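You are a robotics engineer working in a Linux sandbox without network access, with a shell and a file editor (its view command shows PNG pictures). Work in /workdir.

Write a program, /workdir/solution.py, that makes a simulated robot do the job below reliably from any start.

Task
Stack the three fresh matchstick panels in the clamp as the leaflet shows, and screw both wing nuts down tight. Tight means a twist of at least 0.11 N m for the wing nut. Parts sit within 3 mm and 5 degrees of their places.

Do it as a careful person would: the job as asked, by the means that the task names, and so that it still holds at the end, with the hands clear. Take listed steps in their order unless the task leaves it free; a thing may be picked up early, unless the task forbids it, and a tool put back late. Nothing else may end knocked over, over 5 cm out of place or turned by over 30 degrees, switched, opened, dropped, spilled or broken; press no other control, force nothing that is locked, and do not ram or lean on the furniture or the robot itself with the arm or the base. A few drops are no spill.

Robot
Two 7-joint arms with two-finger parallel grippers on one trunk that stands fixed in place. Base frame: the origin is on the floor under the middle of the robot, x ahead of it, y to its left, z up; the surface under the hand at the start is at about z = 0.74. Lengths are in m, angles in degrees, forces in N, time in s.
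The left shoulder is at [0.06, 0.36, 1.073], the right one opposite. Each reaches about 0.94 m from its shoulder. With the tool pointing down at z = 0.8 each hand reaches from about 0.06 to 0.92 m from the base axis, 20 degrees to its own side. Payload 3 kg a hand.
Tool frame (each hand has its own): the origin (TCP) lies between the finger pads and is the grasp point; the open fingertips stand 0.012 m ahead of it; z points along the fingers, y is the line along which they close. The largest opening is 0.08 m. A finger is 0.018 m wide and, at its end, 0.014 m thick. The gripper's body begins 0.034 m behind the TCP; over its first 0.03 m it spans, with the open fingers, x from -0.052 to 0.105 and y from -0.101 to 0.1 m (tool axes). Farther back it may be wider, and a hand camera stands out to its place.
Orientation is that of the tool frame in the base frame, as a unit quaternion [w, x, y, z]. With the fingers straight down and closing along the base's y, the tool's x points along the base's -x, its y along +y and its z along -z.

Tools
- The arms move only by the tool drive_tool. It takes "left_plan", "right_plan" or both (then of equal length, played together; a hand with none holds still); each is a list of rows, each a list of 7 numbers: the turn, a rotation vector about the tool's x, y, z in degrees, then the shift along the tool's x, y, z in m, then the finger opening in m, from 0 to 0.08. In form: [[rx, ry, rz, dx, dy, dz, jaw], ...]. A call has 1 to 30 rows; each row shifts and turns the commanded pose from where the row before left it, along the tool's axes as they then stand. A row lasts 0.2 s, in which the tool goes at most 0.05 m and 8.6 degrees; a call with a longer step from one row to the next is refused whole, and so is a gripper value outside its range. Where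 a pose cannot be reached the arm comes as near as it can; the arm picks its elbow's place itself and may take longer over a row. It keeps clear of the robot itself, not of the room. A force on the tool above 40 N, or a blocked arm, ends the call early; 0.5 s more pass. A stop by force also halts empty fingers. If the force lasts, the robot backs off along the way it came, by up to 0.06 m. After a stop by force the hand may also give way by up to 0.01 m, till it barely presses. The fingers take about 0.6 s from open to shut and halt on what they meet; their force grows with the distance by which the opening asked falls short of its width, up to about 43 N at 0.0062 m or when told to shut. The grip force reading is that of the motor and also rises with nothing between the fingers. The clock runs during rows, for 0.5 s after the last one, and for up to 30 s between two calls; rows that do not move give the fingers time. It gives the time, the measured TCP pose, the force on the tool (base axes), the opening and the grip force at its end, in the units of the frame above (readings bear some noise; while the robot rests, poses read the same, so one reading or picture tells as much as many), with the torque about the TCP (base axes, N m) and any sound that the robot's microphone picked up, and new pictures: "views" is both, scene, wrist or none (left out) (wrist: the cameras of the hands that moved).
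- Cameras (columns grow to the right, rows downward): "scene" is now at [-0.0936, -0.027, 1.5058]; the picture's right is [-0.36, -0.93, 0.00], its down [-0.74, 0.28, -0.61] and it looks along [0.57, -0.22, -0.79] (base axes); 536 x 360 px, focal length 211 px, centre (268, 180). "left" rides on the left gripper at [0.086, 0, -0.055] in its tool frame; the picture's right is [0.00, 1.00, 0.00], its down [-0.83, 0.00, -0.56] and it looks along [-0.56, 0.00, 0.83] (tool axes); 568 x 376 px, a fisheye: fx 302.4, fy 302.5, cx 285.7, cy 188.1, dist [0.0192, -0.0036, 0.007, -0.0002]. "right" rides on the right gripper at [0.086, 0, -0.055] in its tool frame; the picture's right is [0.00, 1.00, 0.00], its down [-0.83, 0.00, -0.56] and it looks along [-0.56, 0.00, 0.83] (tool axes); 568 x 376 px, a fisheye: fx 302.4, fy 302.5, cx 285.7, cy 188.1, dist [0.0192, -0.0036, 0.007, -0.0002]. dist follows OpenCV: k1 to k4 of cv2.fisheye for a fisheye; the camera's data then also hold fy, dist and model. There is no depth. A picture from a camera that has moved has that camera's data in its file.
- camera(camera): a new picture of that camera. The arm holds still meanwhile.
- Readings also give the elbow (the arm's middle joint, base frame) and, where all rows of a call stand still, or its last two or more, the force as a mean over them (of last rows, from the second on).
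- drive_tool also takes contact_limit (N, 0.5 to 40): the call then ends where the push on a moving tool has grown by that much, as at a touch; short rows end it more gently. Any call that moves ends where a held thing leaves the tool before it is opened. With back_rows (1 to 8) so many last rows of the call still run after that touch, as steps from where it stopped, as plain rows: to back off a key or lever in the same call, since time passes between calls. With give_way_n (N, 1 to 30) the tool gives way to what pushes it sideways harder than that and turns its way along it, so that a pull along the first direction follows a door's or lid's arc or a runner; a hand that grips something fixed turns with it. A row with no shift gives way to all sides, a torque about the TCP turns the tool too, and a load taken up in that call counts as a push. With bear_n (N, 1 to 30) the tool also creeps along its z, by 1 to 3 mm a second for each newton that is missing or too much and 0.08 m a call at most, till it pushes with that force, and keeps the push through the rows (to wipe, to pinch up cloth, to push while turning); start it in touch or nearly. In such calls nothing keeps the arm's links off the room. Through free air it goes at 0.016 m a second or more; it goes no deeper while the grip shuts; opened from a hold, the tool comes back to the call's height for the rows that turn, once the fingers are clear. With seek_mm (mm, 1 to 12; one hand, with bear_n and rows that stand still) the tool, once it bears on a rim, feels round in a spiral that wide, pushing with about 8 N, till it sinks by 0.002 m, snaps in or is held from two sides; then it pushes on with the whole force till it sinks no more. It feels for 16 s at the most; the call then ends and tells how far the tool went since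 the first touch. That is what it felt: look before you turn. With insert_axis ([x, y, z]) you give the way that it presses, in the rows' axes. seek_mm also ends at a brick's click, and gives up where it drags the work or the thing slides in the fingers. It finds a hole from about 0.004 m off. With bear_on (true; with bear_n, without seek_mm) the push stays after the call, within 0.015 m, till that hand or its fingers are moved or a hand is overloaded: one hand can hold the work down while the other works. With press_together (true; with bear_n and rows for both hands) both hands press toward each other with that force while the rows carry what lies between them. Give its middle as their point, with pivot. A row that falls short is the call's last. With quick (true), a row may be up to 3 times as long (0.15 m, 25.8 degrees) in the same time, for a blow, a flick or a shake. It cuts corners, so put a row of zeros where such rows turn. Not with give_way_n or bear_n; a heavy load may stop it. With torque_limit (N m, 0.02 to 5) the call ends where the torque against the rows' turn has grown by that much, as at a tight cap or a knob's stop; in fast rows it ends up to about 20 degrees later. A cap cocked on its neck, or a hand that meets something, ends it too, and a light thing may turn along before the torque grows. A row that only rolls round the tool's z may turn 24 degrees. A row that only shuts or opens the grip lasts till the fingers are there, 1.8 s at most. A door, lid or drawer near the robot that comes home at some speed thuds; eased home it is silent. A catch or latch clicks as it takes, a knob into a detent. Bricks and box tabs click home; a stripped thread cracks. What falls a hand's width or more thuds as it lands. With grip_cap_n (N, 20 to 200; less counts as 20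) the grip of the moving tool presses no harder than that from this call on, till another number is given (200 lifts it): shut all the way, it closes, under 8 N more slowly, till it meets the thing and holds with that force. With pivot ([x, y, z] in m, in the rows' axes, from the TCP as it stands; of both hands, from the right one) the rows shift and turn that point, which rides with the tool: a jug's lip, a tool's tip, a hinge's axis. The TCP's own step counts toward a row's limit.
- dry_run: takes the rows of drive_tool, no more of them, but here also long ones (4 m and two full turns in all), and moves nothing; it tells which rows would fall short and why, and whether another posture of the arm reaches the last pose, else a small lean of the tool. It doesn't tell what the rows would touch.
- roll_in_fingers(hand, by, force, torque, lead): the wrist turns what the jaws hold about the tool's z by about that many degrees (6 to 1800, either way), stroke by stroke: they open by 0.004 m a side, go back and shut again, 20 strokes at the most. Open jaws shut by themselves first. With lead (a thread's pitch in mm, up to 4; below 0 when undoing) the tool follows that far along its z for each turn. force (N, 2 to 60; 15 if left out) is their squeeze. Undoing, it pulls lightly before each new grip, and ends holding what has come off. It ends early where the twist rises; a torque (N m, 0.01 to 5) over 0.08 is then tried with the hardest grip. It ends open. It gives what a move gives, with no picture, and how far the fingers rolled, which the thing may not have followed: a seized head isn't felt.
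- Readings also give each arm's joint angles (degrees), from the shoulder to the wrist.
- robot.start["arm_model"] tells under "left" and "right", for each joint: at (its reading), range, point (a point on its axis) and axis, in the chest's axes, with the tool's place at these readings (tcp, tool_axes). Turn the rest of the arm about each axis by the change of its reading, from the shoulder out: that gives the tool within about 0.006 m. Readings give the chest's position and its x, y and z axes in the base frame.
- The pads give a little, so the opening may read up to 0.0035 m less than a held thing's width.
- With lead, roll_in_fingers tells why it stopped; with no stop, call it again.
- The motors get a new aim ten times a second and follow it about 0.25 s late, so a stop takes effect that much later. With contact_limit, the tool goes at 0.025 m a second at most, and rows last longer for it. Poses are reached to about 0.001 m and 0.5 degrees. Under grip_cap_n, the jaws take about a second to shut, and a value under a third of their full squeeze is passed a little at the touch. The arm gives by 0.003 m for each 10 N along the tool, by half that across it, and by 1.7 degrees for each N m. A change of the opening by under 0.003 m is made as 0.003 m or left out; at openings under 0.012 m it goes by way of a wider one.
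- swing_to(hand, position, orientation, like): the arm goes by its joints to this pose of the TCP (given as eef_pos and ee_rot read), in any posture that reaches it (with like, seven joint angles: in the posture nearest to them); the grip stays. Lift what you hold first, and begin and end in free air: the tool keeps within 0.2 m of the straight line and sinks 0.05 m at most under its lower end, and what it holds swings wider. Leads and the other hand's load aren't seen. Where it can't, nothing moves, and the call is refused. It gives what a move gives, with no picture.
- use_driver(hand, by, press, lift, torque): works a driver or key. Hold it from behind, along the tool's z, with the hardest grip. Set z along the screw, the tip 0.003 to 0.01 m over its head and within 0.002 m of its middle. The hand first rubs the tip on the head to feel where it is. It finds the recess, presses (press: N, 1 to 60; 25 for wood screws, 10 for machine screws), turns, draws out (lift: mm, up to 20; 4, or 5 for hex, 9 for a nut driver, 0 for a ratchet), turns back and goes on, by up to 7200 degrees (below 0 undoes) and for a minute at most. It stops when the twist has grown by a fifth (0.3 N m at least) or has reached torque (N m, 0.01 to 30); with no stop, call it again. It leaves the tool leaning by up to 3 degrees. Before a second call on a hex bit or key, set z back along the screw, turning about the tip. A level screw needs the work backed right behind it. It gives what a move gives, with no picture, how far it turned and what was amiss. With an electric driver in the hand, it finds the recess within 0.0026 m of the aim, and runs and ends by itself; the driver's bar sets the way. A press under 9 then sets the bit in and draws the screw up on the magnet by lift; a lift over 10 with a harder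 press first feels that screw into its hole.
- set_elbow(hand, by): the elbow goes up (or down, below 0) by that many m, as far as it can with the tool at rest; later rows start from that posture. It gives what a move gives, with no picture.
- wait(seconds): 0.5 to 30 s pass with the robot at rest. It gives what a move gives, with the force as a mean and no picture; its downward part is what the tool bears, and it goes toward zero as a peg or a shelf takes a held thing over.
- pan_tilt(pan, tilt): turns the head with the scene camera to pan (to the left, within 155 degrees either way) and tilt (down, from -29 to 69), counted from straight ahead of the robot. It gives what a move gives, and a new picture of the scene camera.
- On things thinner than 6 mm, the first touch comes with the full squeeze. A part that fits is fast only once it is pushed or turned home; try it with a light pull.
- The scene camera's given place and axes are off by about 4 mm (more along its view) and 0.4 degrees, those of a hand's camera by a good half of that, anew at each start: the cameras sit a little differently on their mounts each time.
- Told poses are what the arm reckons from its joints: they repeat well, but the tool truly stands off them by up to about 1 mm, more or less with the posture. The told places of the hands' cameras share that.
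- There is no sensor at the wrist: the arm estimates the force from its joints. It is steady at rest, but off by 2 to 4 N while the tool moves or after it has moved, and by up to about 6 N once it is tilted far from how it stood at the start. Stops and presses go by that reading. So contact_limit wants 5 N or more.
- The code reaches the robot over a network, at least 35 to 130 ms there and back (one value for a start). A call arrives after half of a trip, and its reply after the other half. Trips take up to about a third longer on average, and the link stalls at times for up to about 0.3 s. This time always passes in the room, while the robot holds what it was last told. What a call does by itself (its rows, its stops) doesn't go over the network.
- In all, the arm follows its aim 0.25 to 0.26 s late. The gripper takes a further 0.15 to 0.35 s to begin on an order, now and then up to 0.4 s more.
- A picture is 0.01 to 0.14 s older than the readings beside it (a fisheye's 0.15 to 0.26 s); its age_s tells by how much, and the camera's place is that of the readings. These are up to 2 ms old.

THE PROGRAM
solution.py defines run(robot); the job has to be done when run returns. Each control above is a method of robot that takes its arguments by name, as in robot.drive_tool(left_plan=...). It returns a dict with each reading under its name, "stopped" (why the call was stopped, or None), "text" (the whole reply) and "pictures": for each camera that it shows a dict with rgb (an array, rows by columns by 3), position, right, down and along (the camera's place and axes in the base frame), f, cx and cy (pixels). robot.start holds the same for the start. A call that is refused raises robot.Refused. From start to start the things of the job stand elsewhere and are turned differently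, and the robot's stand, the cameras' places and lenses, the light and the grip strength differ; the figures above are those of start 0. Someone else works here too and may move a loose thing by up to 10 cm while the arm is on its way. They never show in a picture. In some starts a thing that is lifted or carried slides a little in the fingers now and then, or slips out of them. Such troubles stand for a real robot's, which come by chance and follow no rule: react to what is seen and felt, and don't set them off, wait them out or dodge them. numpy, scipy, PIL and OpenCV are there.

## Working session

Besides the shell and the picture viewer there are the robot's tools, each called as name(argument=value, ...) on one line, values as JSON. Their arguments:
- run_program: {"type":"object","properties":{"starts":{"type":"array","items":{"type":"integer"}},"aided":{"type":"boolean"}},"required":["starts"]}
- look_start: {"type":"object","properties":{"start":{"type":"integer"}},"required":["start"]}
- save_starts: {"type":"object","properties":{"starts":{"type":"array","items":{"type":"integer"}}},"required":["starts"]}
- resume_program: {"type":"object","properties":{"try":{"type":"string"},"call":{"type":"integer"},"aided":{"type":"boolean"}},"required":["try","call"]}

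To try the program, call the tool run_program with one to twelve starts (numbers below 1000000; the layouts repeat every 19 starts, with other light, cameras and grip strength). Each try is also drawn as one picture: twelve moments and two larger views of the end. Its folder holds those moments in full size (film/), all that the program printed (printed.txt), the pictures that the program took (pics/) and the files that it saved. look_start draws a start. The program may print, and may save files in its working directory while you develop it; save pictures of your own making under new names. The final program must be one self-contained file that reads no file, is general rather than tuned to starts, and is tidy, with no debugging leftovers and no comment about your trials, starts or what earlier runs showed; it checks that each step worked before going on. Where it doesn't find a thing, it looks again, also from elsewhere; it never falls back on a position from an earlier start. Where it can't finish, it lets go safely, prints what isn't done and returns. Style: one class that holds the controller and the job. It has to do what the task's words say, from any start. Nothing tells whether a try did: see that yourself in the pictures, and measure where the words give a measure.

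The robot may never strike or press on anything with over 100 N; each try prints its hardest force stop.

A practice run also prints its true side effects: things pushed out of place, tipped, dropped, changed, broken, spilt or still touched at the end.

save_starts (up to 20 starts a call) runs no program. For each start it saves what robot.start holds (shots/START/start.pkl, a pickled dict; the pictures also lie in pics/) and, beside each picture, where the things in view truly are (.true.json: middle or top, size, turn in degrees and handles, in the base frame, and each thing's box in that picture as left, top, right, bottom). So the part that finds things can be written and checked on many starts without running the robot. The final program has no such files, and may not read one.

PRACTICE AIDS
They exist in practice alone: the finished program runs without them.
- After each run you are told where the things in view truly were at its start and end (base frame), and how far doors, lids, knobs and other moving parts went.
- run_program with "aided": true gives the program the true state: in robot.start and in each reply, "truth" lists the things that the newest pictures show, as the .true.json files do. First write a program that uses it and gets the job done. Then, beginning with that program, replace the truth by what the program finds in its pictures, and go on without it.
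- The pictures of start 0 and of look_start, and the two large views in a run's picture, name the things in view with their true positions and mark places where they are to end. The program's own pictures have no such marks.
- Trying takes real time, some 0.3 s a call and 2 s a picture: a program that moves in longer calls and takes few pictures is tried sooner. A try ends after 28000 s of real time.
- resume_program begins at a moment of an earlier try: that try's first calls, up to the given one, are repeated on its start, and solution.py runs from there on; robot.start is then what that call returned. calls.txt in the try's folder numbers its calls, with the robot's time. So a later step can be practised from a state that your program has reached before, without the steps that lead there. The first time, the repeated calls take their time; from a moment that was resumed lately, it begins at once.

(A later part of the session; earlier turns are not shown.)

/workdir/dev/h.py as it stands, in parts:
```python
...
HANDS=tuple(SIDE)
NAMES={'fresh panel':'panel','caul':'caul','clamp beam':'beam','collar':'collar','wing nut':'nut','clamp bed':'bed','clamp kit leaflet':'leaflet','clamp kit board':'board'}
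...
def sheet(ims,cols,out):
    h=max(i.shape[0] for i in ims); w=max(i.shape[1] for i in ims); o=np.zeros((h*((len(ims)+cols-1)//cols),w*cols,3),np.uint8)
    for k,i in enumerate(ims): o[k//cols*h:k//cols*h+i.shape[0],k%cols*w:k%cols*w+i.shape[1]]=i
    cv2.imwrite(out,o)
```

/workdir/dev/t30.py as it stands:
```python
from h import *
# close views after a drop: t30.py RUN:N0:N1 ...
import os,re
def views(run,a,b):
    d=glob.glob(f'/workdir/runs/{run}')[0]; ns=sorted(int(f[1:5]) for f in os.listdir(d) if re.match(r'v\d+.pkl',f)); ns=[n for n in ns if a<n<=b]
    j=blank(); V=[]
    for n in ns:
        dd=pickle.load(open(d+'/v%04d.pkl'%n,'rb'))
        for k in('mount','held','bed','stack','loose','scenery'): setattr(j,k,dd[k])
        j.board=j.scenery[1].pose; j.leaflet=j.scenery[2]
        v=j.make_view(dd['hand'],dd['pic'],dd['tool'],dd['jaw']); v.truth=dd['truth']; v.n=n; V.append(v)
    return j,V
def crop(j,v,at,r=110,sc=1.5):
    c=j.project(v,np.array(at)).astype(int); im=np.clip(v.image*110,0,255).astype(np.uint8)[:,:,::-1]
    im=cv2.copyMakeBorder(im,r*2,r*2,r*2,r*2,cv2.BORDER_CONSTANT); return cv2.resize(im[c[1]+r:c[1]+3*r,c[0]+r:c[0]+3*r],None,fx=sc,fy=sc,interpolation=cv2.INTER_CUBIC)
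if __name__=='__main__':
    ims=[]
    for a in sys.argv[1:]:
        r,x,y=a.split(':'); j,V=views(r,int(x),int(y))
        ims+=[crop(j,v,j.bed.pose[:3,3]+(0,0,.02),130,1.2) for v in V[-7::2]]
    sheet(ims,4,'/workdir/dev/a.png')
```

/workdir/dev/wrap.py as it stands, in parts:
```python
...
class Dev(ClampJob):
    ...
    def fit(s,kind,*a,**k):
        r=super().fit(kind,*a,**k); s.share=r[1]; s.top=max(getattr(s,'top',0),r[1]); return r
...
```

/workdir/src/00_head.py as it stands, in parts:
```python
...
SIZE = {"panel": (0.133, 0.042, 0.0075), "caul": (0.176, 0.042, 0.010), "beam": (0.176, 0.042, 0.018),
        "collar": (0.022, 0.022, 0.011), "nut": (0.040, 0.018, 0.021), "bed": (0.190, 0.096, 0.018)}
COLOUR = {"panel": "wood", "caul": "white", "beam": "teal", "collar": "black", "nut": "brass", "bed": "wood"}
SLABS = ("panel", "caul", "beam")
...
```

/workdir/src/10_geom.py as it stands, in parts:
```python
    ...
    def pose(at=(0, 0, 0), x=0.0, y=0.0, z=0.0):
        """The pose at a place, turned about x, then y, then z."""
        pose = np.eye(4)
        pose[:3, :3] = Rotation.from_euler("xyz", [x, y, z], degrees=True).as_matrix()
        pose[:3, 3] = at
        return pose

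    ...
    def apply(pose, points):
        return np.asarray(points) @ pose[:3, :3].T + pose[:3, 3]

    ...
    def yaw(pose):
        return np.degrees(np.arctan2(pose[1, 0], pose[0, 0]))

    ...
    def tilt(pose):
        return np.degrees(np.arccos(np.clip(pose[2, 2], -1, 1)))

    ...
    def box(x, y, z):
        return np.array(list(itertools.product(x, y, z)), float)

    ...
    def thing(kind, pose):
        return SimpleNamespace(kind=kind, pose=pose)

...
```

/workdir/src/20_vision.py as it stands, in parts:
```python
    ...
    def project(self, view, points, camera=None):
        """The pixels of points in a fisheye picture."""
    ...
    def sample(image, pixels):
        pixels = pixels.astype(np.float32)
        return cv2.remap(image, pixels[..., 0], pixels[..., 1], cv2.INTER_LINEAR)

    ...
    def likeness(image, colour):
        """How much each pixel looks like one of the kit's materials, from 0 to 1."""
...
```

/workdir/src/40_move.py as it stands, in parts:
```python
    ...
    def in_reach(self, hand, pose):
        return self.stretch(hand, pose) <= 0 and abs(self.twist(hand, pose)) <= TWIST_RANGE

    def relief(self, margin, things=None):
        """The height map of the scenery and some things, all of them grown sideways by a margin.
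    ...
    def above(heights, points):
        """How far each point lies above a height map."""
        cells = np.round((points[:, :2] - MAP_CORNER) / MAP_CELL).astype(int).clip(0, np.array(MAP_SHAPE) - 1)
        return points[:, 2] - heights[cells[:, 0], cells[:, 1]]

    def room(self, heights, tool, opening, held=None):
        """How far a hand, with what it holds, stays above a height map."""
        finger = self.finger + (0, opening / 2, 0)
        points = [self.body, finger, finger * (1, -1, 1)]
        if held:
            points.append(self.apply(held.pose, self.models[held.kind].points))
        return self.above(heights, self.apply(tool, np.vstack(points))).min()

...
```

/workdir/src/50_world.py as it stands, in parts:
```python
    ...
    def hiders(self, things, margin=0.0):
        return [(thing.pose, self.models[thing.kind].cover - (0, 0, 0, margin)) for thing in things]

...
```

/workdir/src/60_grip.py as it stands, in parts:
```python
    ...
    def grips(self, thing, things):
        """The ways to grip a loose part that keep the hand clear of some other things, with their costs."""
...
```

View /workdir/dev/a.png

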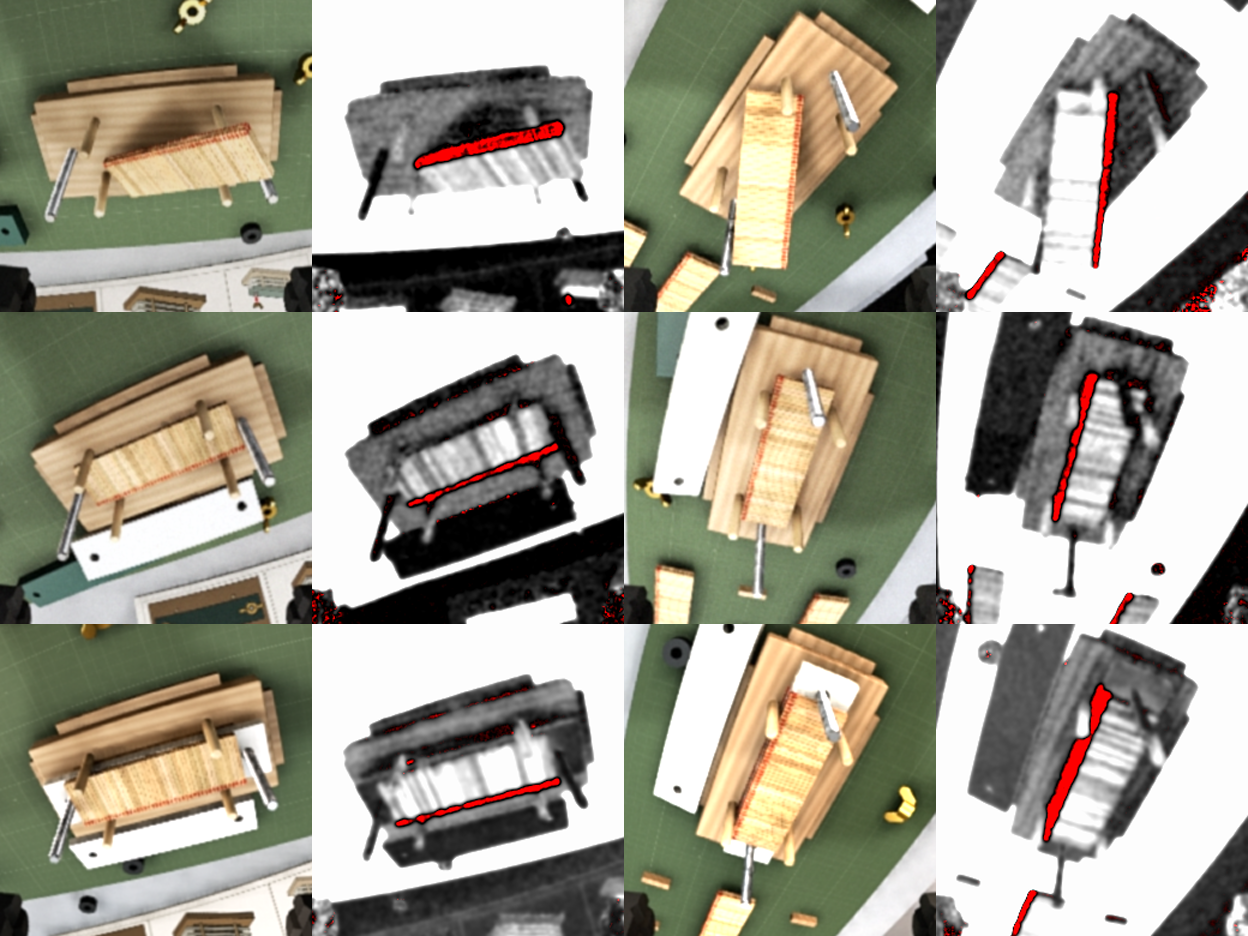

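```bash
cd /workdir/dev && cat > t33.py <<'EOF'
from t30 import *
j,V=views('033_start10',320,323); j.stack=j.stack[:6]; j.loose=[]; B=j.bed.pose
def best(t):
    return min([x.cost for x in j.grips(t,j.stack) for h in HANDS if j.in_reach(h,x.pose)],default=99)
t0=time.time()
for side in (-1,1):
  for y,z in ((0.033,0),(0.037,0),(0.043,0),(0.060,-0.018),(0.069,-0.018)):
    print('collar y',side*y,[round(best(j.thing('collar',B@j.pose((x,side*y,z+0.0055)))),1) for x in (0,0.025,0.066,0.085)],
      'nut',[round(best(j.thing('nut',B@j.pose((0,side*(y+dy),z+0.0105),z=a))),1) for a,dy in ((0,0),(45,0.004),(90,0.009))],
      'lying',[round(best(j.thing('nut',B@j.pose((0,side*(y+.002),z+0.0075),x=100,z=a))),1) for a in (0,180)],[round(best(j.thing('collar',B@j.pose((0,side*(y+.002),z+0.011),x=90,z=a))),1) for a in (0,90)],flush=True)
print(time.time()-t0)
j.stack=j.stack[:3]
for kind in SLABS:
  h=SIZE[kind][2]
  for y in (0.079,0.085,0.092):
    print(kind,y,[round(best(j.thing(kind,B@j.pose((x,y,-0.018+h/2)))),1) for x in (0,0.02,0.04)])
EOF
OMP_NUM_THREADS=1 python3 t33.py
```

```text
collar y -0.033 [np.float64(5.6), np.float64(7.6), 99, np.float64(6.8)] nut [np.float64(8.2), 99, np.float64(5.4)] lying [np.float64(9.9), 99] [np.float64(7.3), 99]
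collar y -0.037 [np.float64(4.1), np.float64(5.6), np.float64(9.4), np.float64(5.2)] nut [np.float64(6.2), 99, np.float64(3.8)] lying [np.float64(9.6), np.float64(24.2)] [np.float64(6.8), 99]
collar y -0.043 [np.float64(3.8), np.float64(3.8), np.float64(5.2), np.float64(5.2)] nut [np.float64(4.4), np.float64(12.1), np.float64(2.2)] lying [np.float64(9.2), np.float64(17.8)] [np.float64(5.3), 99]
collar y -0.06 [99, 99, np.float64(7.7), np.float64(5.7)] nut [np.float64(6.2), 99, np.float64(4.2)] lying [np.float64(10.2), 99] [np.float64(8.6), 99]
collar y -0.069 [np.float64(4.2), np.float64(4.2), np.float64(4.2), np.float64(2.7)] nut [np.float64(3.2), 99, np.float64(2.7)] lying [np.float64(7.2), np.float64(16.2)] [np.float64(6.8), 99]
collar y 0.033 [np.float64(5.6), np.float64(7.6), 99, np.float64(6.8)] nut [np.float64(8.2), 99, np.float64(5.2)] lying [99, np.float64(9.9)] [np.float64(13.0), 99]
collar y 0.037 [np.float64(4.1), np.float64(5.6), np.float64(7.4), np.float64(5.2)] nut [np.float64(6.2), 99, np.float64(3.8)] lying [np.float64(25.7), np.float64(9.6)] [np.float64(11.5), 99]
collar y 0.043 [np.float64(3.8), np.float64(3.8), np.float64(5.2), np.float64(3.8)] nut [np.float64(4.6), np.float64(12.1), np.float64(2.2)] lying [np.float64(17.8), np.float64(9.2)] [np.float64(11.8), 99]
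collar y 0.06 [99, 99, np.float64(7.7), np.float64(5.7)] nut [np.float64(6.2), 99, np.float64(4.2)] lying [99, np.float64(10.2)] [np.float64(12.6), 99]
collar y 0.069 [np.float64(4.2), np.float64(4.2), np.float64(5.7), np.float64(4.2)] nut [np.float64(3.2), 99, np.float64(2.7)] lying [np.float64(18.2), np.float64(12.2)] [np.float64(10.8), 99]
18.799877405166626
panel 0.079 [99, 99, 99]
panel 0.085 [99, 99, 99]
panel 0.092 [99, 99, 99]
caul 0.079 [99, 99, np.float64(9.3)]
caul 0.085 [99, 99, np.float64(7.8)]
caul 0.092 [99, 99, np.float64(7.8)]
beam 0.079 [np.float64(7.9), np.float64(6.1), np.float64(6.9)]
beam 0.085 [np.float64(7.9), np.float64(7.4), np.float64(7.8)]
beam 0.092 [np.float64(7.6), np.float64(7.1), np.float64(7.8)]
```

```bash
cd /workdir && cp -r src src_032 && cat >> src/30_find.py <<'EOF'
    def evidence(self, kind, view, known):
        """By pixel: what speaks for a slab of a kind (below zero, against it), for a panel's heads, and what counts.

        Known things may hide the slab or look like it. A panel is a little yellower than the bed.
        """
        like = self.likeness(view.image, COLOUR[kind])
        hue = view.image @ (-1, 2, -1) / (view.image.mean(axis=2) + 0.08)
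        heads = like * np.clip((-hue - 0.02) / 0.1, 0, 1)
        owner = np.zeros(like.shape, np.uint8)
        for k, thing in enumerate([self.bed, *known], 1):
            points = self.models[thing.kind].points
            points = points[points[:, 2] <= 0] * (1.1, 1.2, 1) if thing is self.bed else points * 1.05
            cv2.fillConvexPoly(owner, cv2.convexHull(self.project(view, self.apply(thing.pose, points)).astype(np.int32)), k)
        wood = (owner == 1) & (like > 0.9)
        if kind == "panel" and wood.any():
            yellower = np.clip((cv2.blur(hue, (3, 3)) - np.percentile(hue[wood], 40) - 0.015) / 0.025, 0, 1)
            like = np.where(owner == 1, np.maximum(like * yellower, heads), like)
        layers = np.dstack([np.where(owner > 1, (2 * like - 1).clip(0), 2 * like - 1), heads, np.ones_like(like)])
        layers[np.isin(owner, [k for k, thing in enumerate(known, 2) if thing.kind == kind])] = (0, 0, 1)
        layers[round(0.7 * len(layers)):] = 0
        return cv2.GaussianBlur(layers.astype(np.float32), (0, 0), 0.7)

    def judge(self, kind, views, known):
        """A function that scores poses of a slab by how well they cover its colour, stand out and have room."""
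        x, y, z = np.array(SIZE[kind]) / 2 - 0.002
        inner = self.box(np.linspace(-x, x, 5), (-y, 0, y), (-z, z))
        outer = np.vstack([self.box((-x - 0.012, x + 0.012), (-y / 2, y / 2), [0]),
                           self.box((-x / 2, x / 2), (-0.033, 0.033), [0]), self.box((-x / 2, x / 2), [0], (-0.033, 0.033))])
        heads = (inner[:, 1] > 0) & (kind == "panel")
        layers, heights = [self.evidence(kind, view, known) for view in views], self.relief(0, known)

        def scores(turns, places):
            points = np.vstack([inner, outer]) @ turns.transpose(0, 2, 1) + places[:, None]
            samples = np.array([self.sample(layer, self.project(view, points)) for view, layer in zip(views, layers)])
            within, around = samples[:, :, :len(inner)], samples[:, :, len(inner):, 0].clip(0)
            cover = np.where(heads, within[..., 1], within[..., 0]).mean(axis=2) - 0.3 * around.mean(axis=2)
            sunk = -self.above(heights, points[:, :len(inner)].reshape(-1, 3)).reshape(len(turns), -1)
            return cover.sum(axis=0) / (within[..., 2].mean(axis=2).sum(axis=0) + 0.5) - (sunk / 0.008).clip(0, 1).mean(axis=1)

        return scores

    def search(self, scores, places):
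        """The pose of a slab that lies anyhow near one of some places, bred from random ones; and its score."""
        count = 10000
        angles = self.chance.uniform(-1, 1, (count, 3)) * (180, 30, 90)
        turns = Rotation.from_euler("xyz", angles, degrees=True).as_matrix()
        places = self.chance.choice(places, count) + self.chance.normal(0, (0.02, 0.02, 0.01), (count, 3))
        for spread in np.geomspace(1, 0.04, 30):
            marks = scores(turns, places)
            best = np.argsort(-marks)[:round(15 + 135 * spread)]
            pose = self.pose(places[best[0]])
            pose[:3, :3] = turns[best[0]]
            turns, places = turns[best].repeat(10, axis=0), places[best].repeat(10, axis=0)
            noise = self.chance.normal(0, spread, (len(turns), 6)) * (self.chance.random((len(turns), 6)) < 0.6)
            noise[::10] = 0
            places = places + (turns @ (noise[:, :3, None] * [[0.02], [0.01], [0.01]]))[..., 0]
            turns = turns @ Rotation.from_rotvec(noise[:, 3:] * (0.5, 0.2, 0.2)).as_matrix()
        return pose if pose[2, 2] > 0 else pose @ self.pose(y=180), marks.max()

EOF
cd dev; cat > t34.py <<'EOF'
from t30 import *
CASES=['033_start0:169:201:caul','033_start2:103:134:panel','033_start4:72:105:caul','033_start8:49:78:panel','033_start9:223:252:beam','033_start11:192:224:beam']
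def draw(j,v,kind,pose,r=130,sc=1.2):
    w=SimpleNamespace(**v.__dict__); w.image=v.image.copy()
    for p in j.project(v,j.apply(pose,j.models[kind].points[::2])): cv2.circle(w.image,tuple(np.round(p).astype(int)),0,(0,0,2.3),-1)
    return crop(j,w,pose[:3,3],r,sc)
if __name__=='__main__':
  ims=[]
  for a in CASES:
    r,x,y,kind=a.split(':'); j,V=views(r,int(x),int(y)); U=V[:6]+V[6::2]
    T=min([t for t in V[-1].truth if NAMES.get(t['name'])==kind and not any(np.linalg.norm(s.pose[:3,3]-t['centre'])<0.004 for s in j.stack)],key=lambda t:np.linalg.norm(j.bed.pose[:3,3]-t['centre']))
    t0=time.time(); sc=j.judge(kind,U,j.stack+j.loose)
    P=j.apply(j.bed.pose,j.box(np.arange(-.09,.1,.03),np.arange(-.12,.13,.03),(0,0.03,0.06)))
    for k in range(3):
        pose,s=j.search(sc,P); p2,sh=j.fit(kind,pose,U[6:],(0.003,)*3+(4,3,3),(5,3,2,2),j.hiders([j.bed,*j.stack]),pose[:3,:3])
        print(a,'%.2f'%s,(pose[:3,3]-T['centre'])*1e3,'%.0f %.0f'%(j.yaw(pose),j.tilt(pose)),'| %.2f'%sh,(p2[:3,3]-T['centre'])*1e3,'%.0f %.0f'%(j.yaw(p2),j.tilt(p2)),'true',T['yaw'],T['tilt'],'%.1fs'%(time.time()-t0),flush=True)
    ims+=[draw(j,v,kind,pose) for v in U[7:9]]
  sheet(ims,4,'/workdir/dev/a.png')
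EOF
OMP_NUM_THREADS=1 python3 t34.py
```

```text
033_start0:169:201:caul 0.66 [80.74 -0.97 -2.3 ] 91 66 | 0.17 [78.01  1.09 -3.3 ] 93 74 true 90.0 12 0.7s
033_start0:169:201:caul 0.66 [80.52 -1.04 -2.14] -89 67 | 0.17 [77.82  1.15 -3.3 ] -87 74 true 90.0 12 1.3s
033_start0:169:201:caul 0.66 [80.57 -0.81 -2.37] 91 66 | 0.17 [78.04  1.06 -3.36] 93 74 true 90.0 12 1.9s
033_start2:103:134:panel 0.76 [1.13 0.66 1.03] -90 6 | 0.29 [ 0.41 -0.01 -0.43] -89 1 true -90.0 0 0.7s
033_start2:103:134:panel 0.76 [1.17 0.64 0.87] -90 5 | 0.29 [ 0.39 -0.01 -0.43] -89 1 true -90.0 0 1.2s
033_start2:103:134:panel 0.76 [1.01 0.51 0.89] -90 7 | 0.29 [ 0.4  -0.02 -0.43] -89 1 true -90.0 0 1.8s
033_start4:72:105:caul 0.74 [-0.13 -0.23  1.38] -96 14 | 0.89 [-0.01 -0.09 -0.7 ] -96 20 true -96.0 19 0.7s
033_start4:72:105:caul 0.69 [0.11 0.16 1.61] -96 52 | 0.57 [-0.09  0.23  1.62] -95 36 true -96.0 19 1.3s
033_start4:72:105:caul 0.74 [ 0.08 -0.07  0.19] -96 9 | 0.90 [-0.   -0.09 -0.68] -96 20 true -96.0 19 1.9s
033_start8:49:78:panel 0.54 [-1.07  0.92  2.41] 118 28 | 0.28 [ 0.03  1.01 -0.36] 118 29 true -62.0 151 0.7s
033_start8:49:78:panel 0.54 [-0.65  0.82  2.29] 118 28 | 0.29 [ 0.04  1.02 -0.36] 118 29 true -62.0 151 1.3s
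033_start8:49:78:panel 0.54 [-1.09  0.88  2.13] 118 28 | 0.29 [ 0.04  1.02 -0.36] 118 29 true -62.0 151 1.8s
033_start9:223:252:beam 0.66 [ 2.27 -1.3   7.4 ] -74 47 | 0.55 [2.31 0.2  5.56] -74 34 true 106.0 6 0.7s
033_start9:223:252:beam 0.66 [ 2.48 -0.98  7.85] 106 48 | 0.50 [2.07 0.05 6.26] 105 36 true 106.0 6 1.3s
033_start9:223:252:beam 0.66 [ 2.24 -1.49  7.18] 106 48 | 0.52 [2.27 0.25 5.14] 106 35 true 106.0 6 1.8s
033_start11:192:224:beam 0.67 [-0.23 -1.11  2.06] -76 87 | 0.91 [ 0.2  -0.92  0.06] -76 89 true -76.0 90 0.7s
033_start11:192:224:beam 0.66 [-0.32 -1.21  2.16] 104 87 | 0.91 [ 0.2  -0.92  0.06] 104 89 true -76.0 90 1.3s
033_start11:192:224:beam 0.67 [-0.18 -1.12  1.46] -76 87 | 0.91 [ 0.2  -0.92  0.06] -76 89 true -76.0 90 1.9s
```

```bash
cd /workdir && python3 - <<'EOF'
s=open('src/30_find.py').read()
a=s.index('    def judge('); b=s.index('    def search(')
s=s[:a]+'''    def judge(self, kind, views, known):
        """A function that scores poses of a slab: they should cover much of its colour, stand out and have room."""
        x, y, z = np.array(SIZE[kind]) / 2 - 0.0015
        inner = self.box(np.linspace(-x, x, 7), (-y, 0, y), (-z, z))
        heads = (inner[:, 1] > 0) & (kind == "panel")
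        layers, heights = [self.evidence(kind, view, known) for view in views], self.relief(0, known)

        def scores(turns, places):
            points = inner @ turns.transpose(0, 2, 1) + places[:, None]
            total, seen = 0.0, 0.5
            for view, layer in zip(views, layers):
                across = np.cross(turns[..., 0], places - view.told[:3, 3])
                across /= np.linalg.norm(across, axis=1, keepdims=True)
                half = np.abs(across[:, None] @ turns)[:, 0] @ (0, y, z)
                ring = [places + turns[..., 0] * a + across * (half + 0.009)[:, None] * b
                        for a, b in ((-x / 2, -1), (-x / 2, 1), (x / 2, -1), (x / 2, 1), (-x - 0.014, 0), (x + 0.014, 0))]
                within, around = (self.sample(layer, self.project(view, p)) for p in (points, np.stack(ring, axis=1)))
                cover = np.where(heads, within[..., 1], within[..., 0]).mean(axis=1) - around[..., 0].clip(0).mean(axis=1)
                total, seen = total + cover * half / y, seen + within[..., 2].mean(axis=1)
            sunk = -self.above(heights, points.reshape(-1, 3)).reshape(len(turns), -1)
            return total / seen - (sunk / 0.008).clip(0, 1).mean(axis=1)

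        return scores

'''+s[b:]
open('src/30_find.py','w').write(s)
EOF
cd dev; OMP_NUM_THREADS=1 python3 t34.py
```

```text
033_start0:169:201:caul 0.71 [0.76 0.33 3.68] 90 23 | 0.77 [0.82 0.23 4.83] 90 24 true 90.0 12 0.9s
033_start0:169:201:caul 0.71 [0.88 0.35 3.76] -90 24 | 0.77 [0.82 0.23 4.83] -90 24 true 90.0 12 1.8s
033_start0:169:201:caul 0.71 [0.82 0.3  3.33] 90 24 | 0.77 [0.82 0.23 4.82] 90 24 true 90.0 12 2.6s
033_start2:103:134:panel 0.75 [ 0.99  1.11 -0.88] -90 1 | 0.29 [ 0.37 -0.01 -0.45] -89 1 true -90.0 0 0.9s
033_start2:103:134:panel 0.75 [ 1.09  1.07 -1.26] -90 0 | 0.29 [ 0.36 -0.01 -0.45] -89 1 true -90.0 0 1.6s
033_start2:103:134:panel 0.75 [ 0.93  1.14 -0.88] -90 1 | 0.29 [ 0.37 -0.02 -0.45] -89 1 true -90.0 0 2.4s
033_start4:72:105:caul 0.74 [-0.02 -0.75  0.34] 84 7 | 0.90 [ 0.   -0.09 -0.64] 84 20 true -96.0 19 0.9s
033_start4:72:105:caul 0.74 [ 0.21 -0.26 -0.2 ] -96 7 | 0.90 [-0.   -0.09 -0.66] -96 20 true -96.0 19 1.7s
033_start4:72:105:caul 0.74 [ 0.2  -0.44 -0.12] -96 6 | 0.90 [ 0.   -0.09 -0.65] -96 20 true -96.0 19 2.5s
033_start8:49:78:panel 0.56 [-1.78  0.58  2.32] 119 28 | 0.28 [ 0.05  1.03 -0.37] 118 29 true -62.0 151 0.9s
033_start8:49:78:panel 0.56 [-1.83  0.68  2.25] 119 28 | 0.28 [ 0.05  1.03 -0.37] 118 29 true -62.0 151 1.7s
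033_start8:49:78:panel 0.56 [-1.79  0.67  2.3 ] 119 28 | 0.28 [ 0.05  1.04 -0.37] 118 29 true -62.0 151 2.5s
033_start9:223:252:beam 0.69 [ 1.28 -0.43 -0.62] -74 7 | 0.90 [ 0.35 -0.18 -0.4 ] -74 6 true 106.0 6 0.9s
033_start9:223:252:beam 0.69 [ 1.2  -0.26 -0.5 ] -74 6 | 0.89 [ 0.35 -0.19 -0.4 ] -74 6 true 106.0 6 1.7s
033_start9:223:252:beam 0.69 [ 1.27 -0.34 -0.18] -74 5 | 0.90 [ 0.35 -0.18 -0.4 ] -74 6 true 106.0 6 2.5s
033_start11:192:224:beam 0.43 [ 0.36 -1.1   3.37] -77 88 | 0.91 [ 0.19 -0.92  0.06] -76 89 true -76.0 90 0.9s
033_start11:192:224:beam 0.43 [ 0.36 -0.38  4.35] 104 86 | 0.91 [ 0.2  -0.92  0.05] 104 89 true -76.0 90 1.8s
033_start11:192:224:beam 0.43 [ 0.29 -0.7   3.08] 104 87 | 0.91 [ 0.2  -0.92  0.06] 104 89 true -76.0 90 2.7s
```

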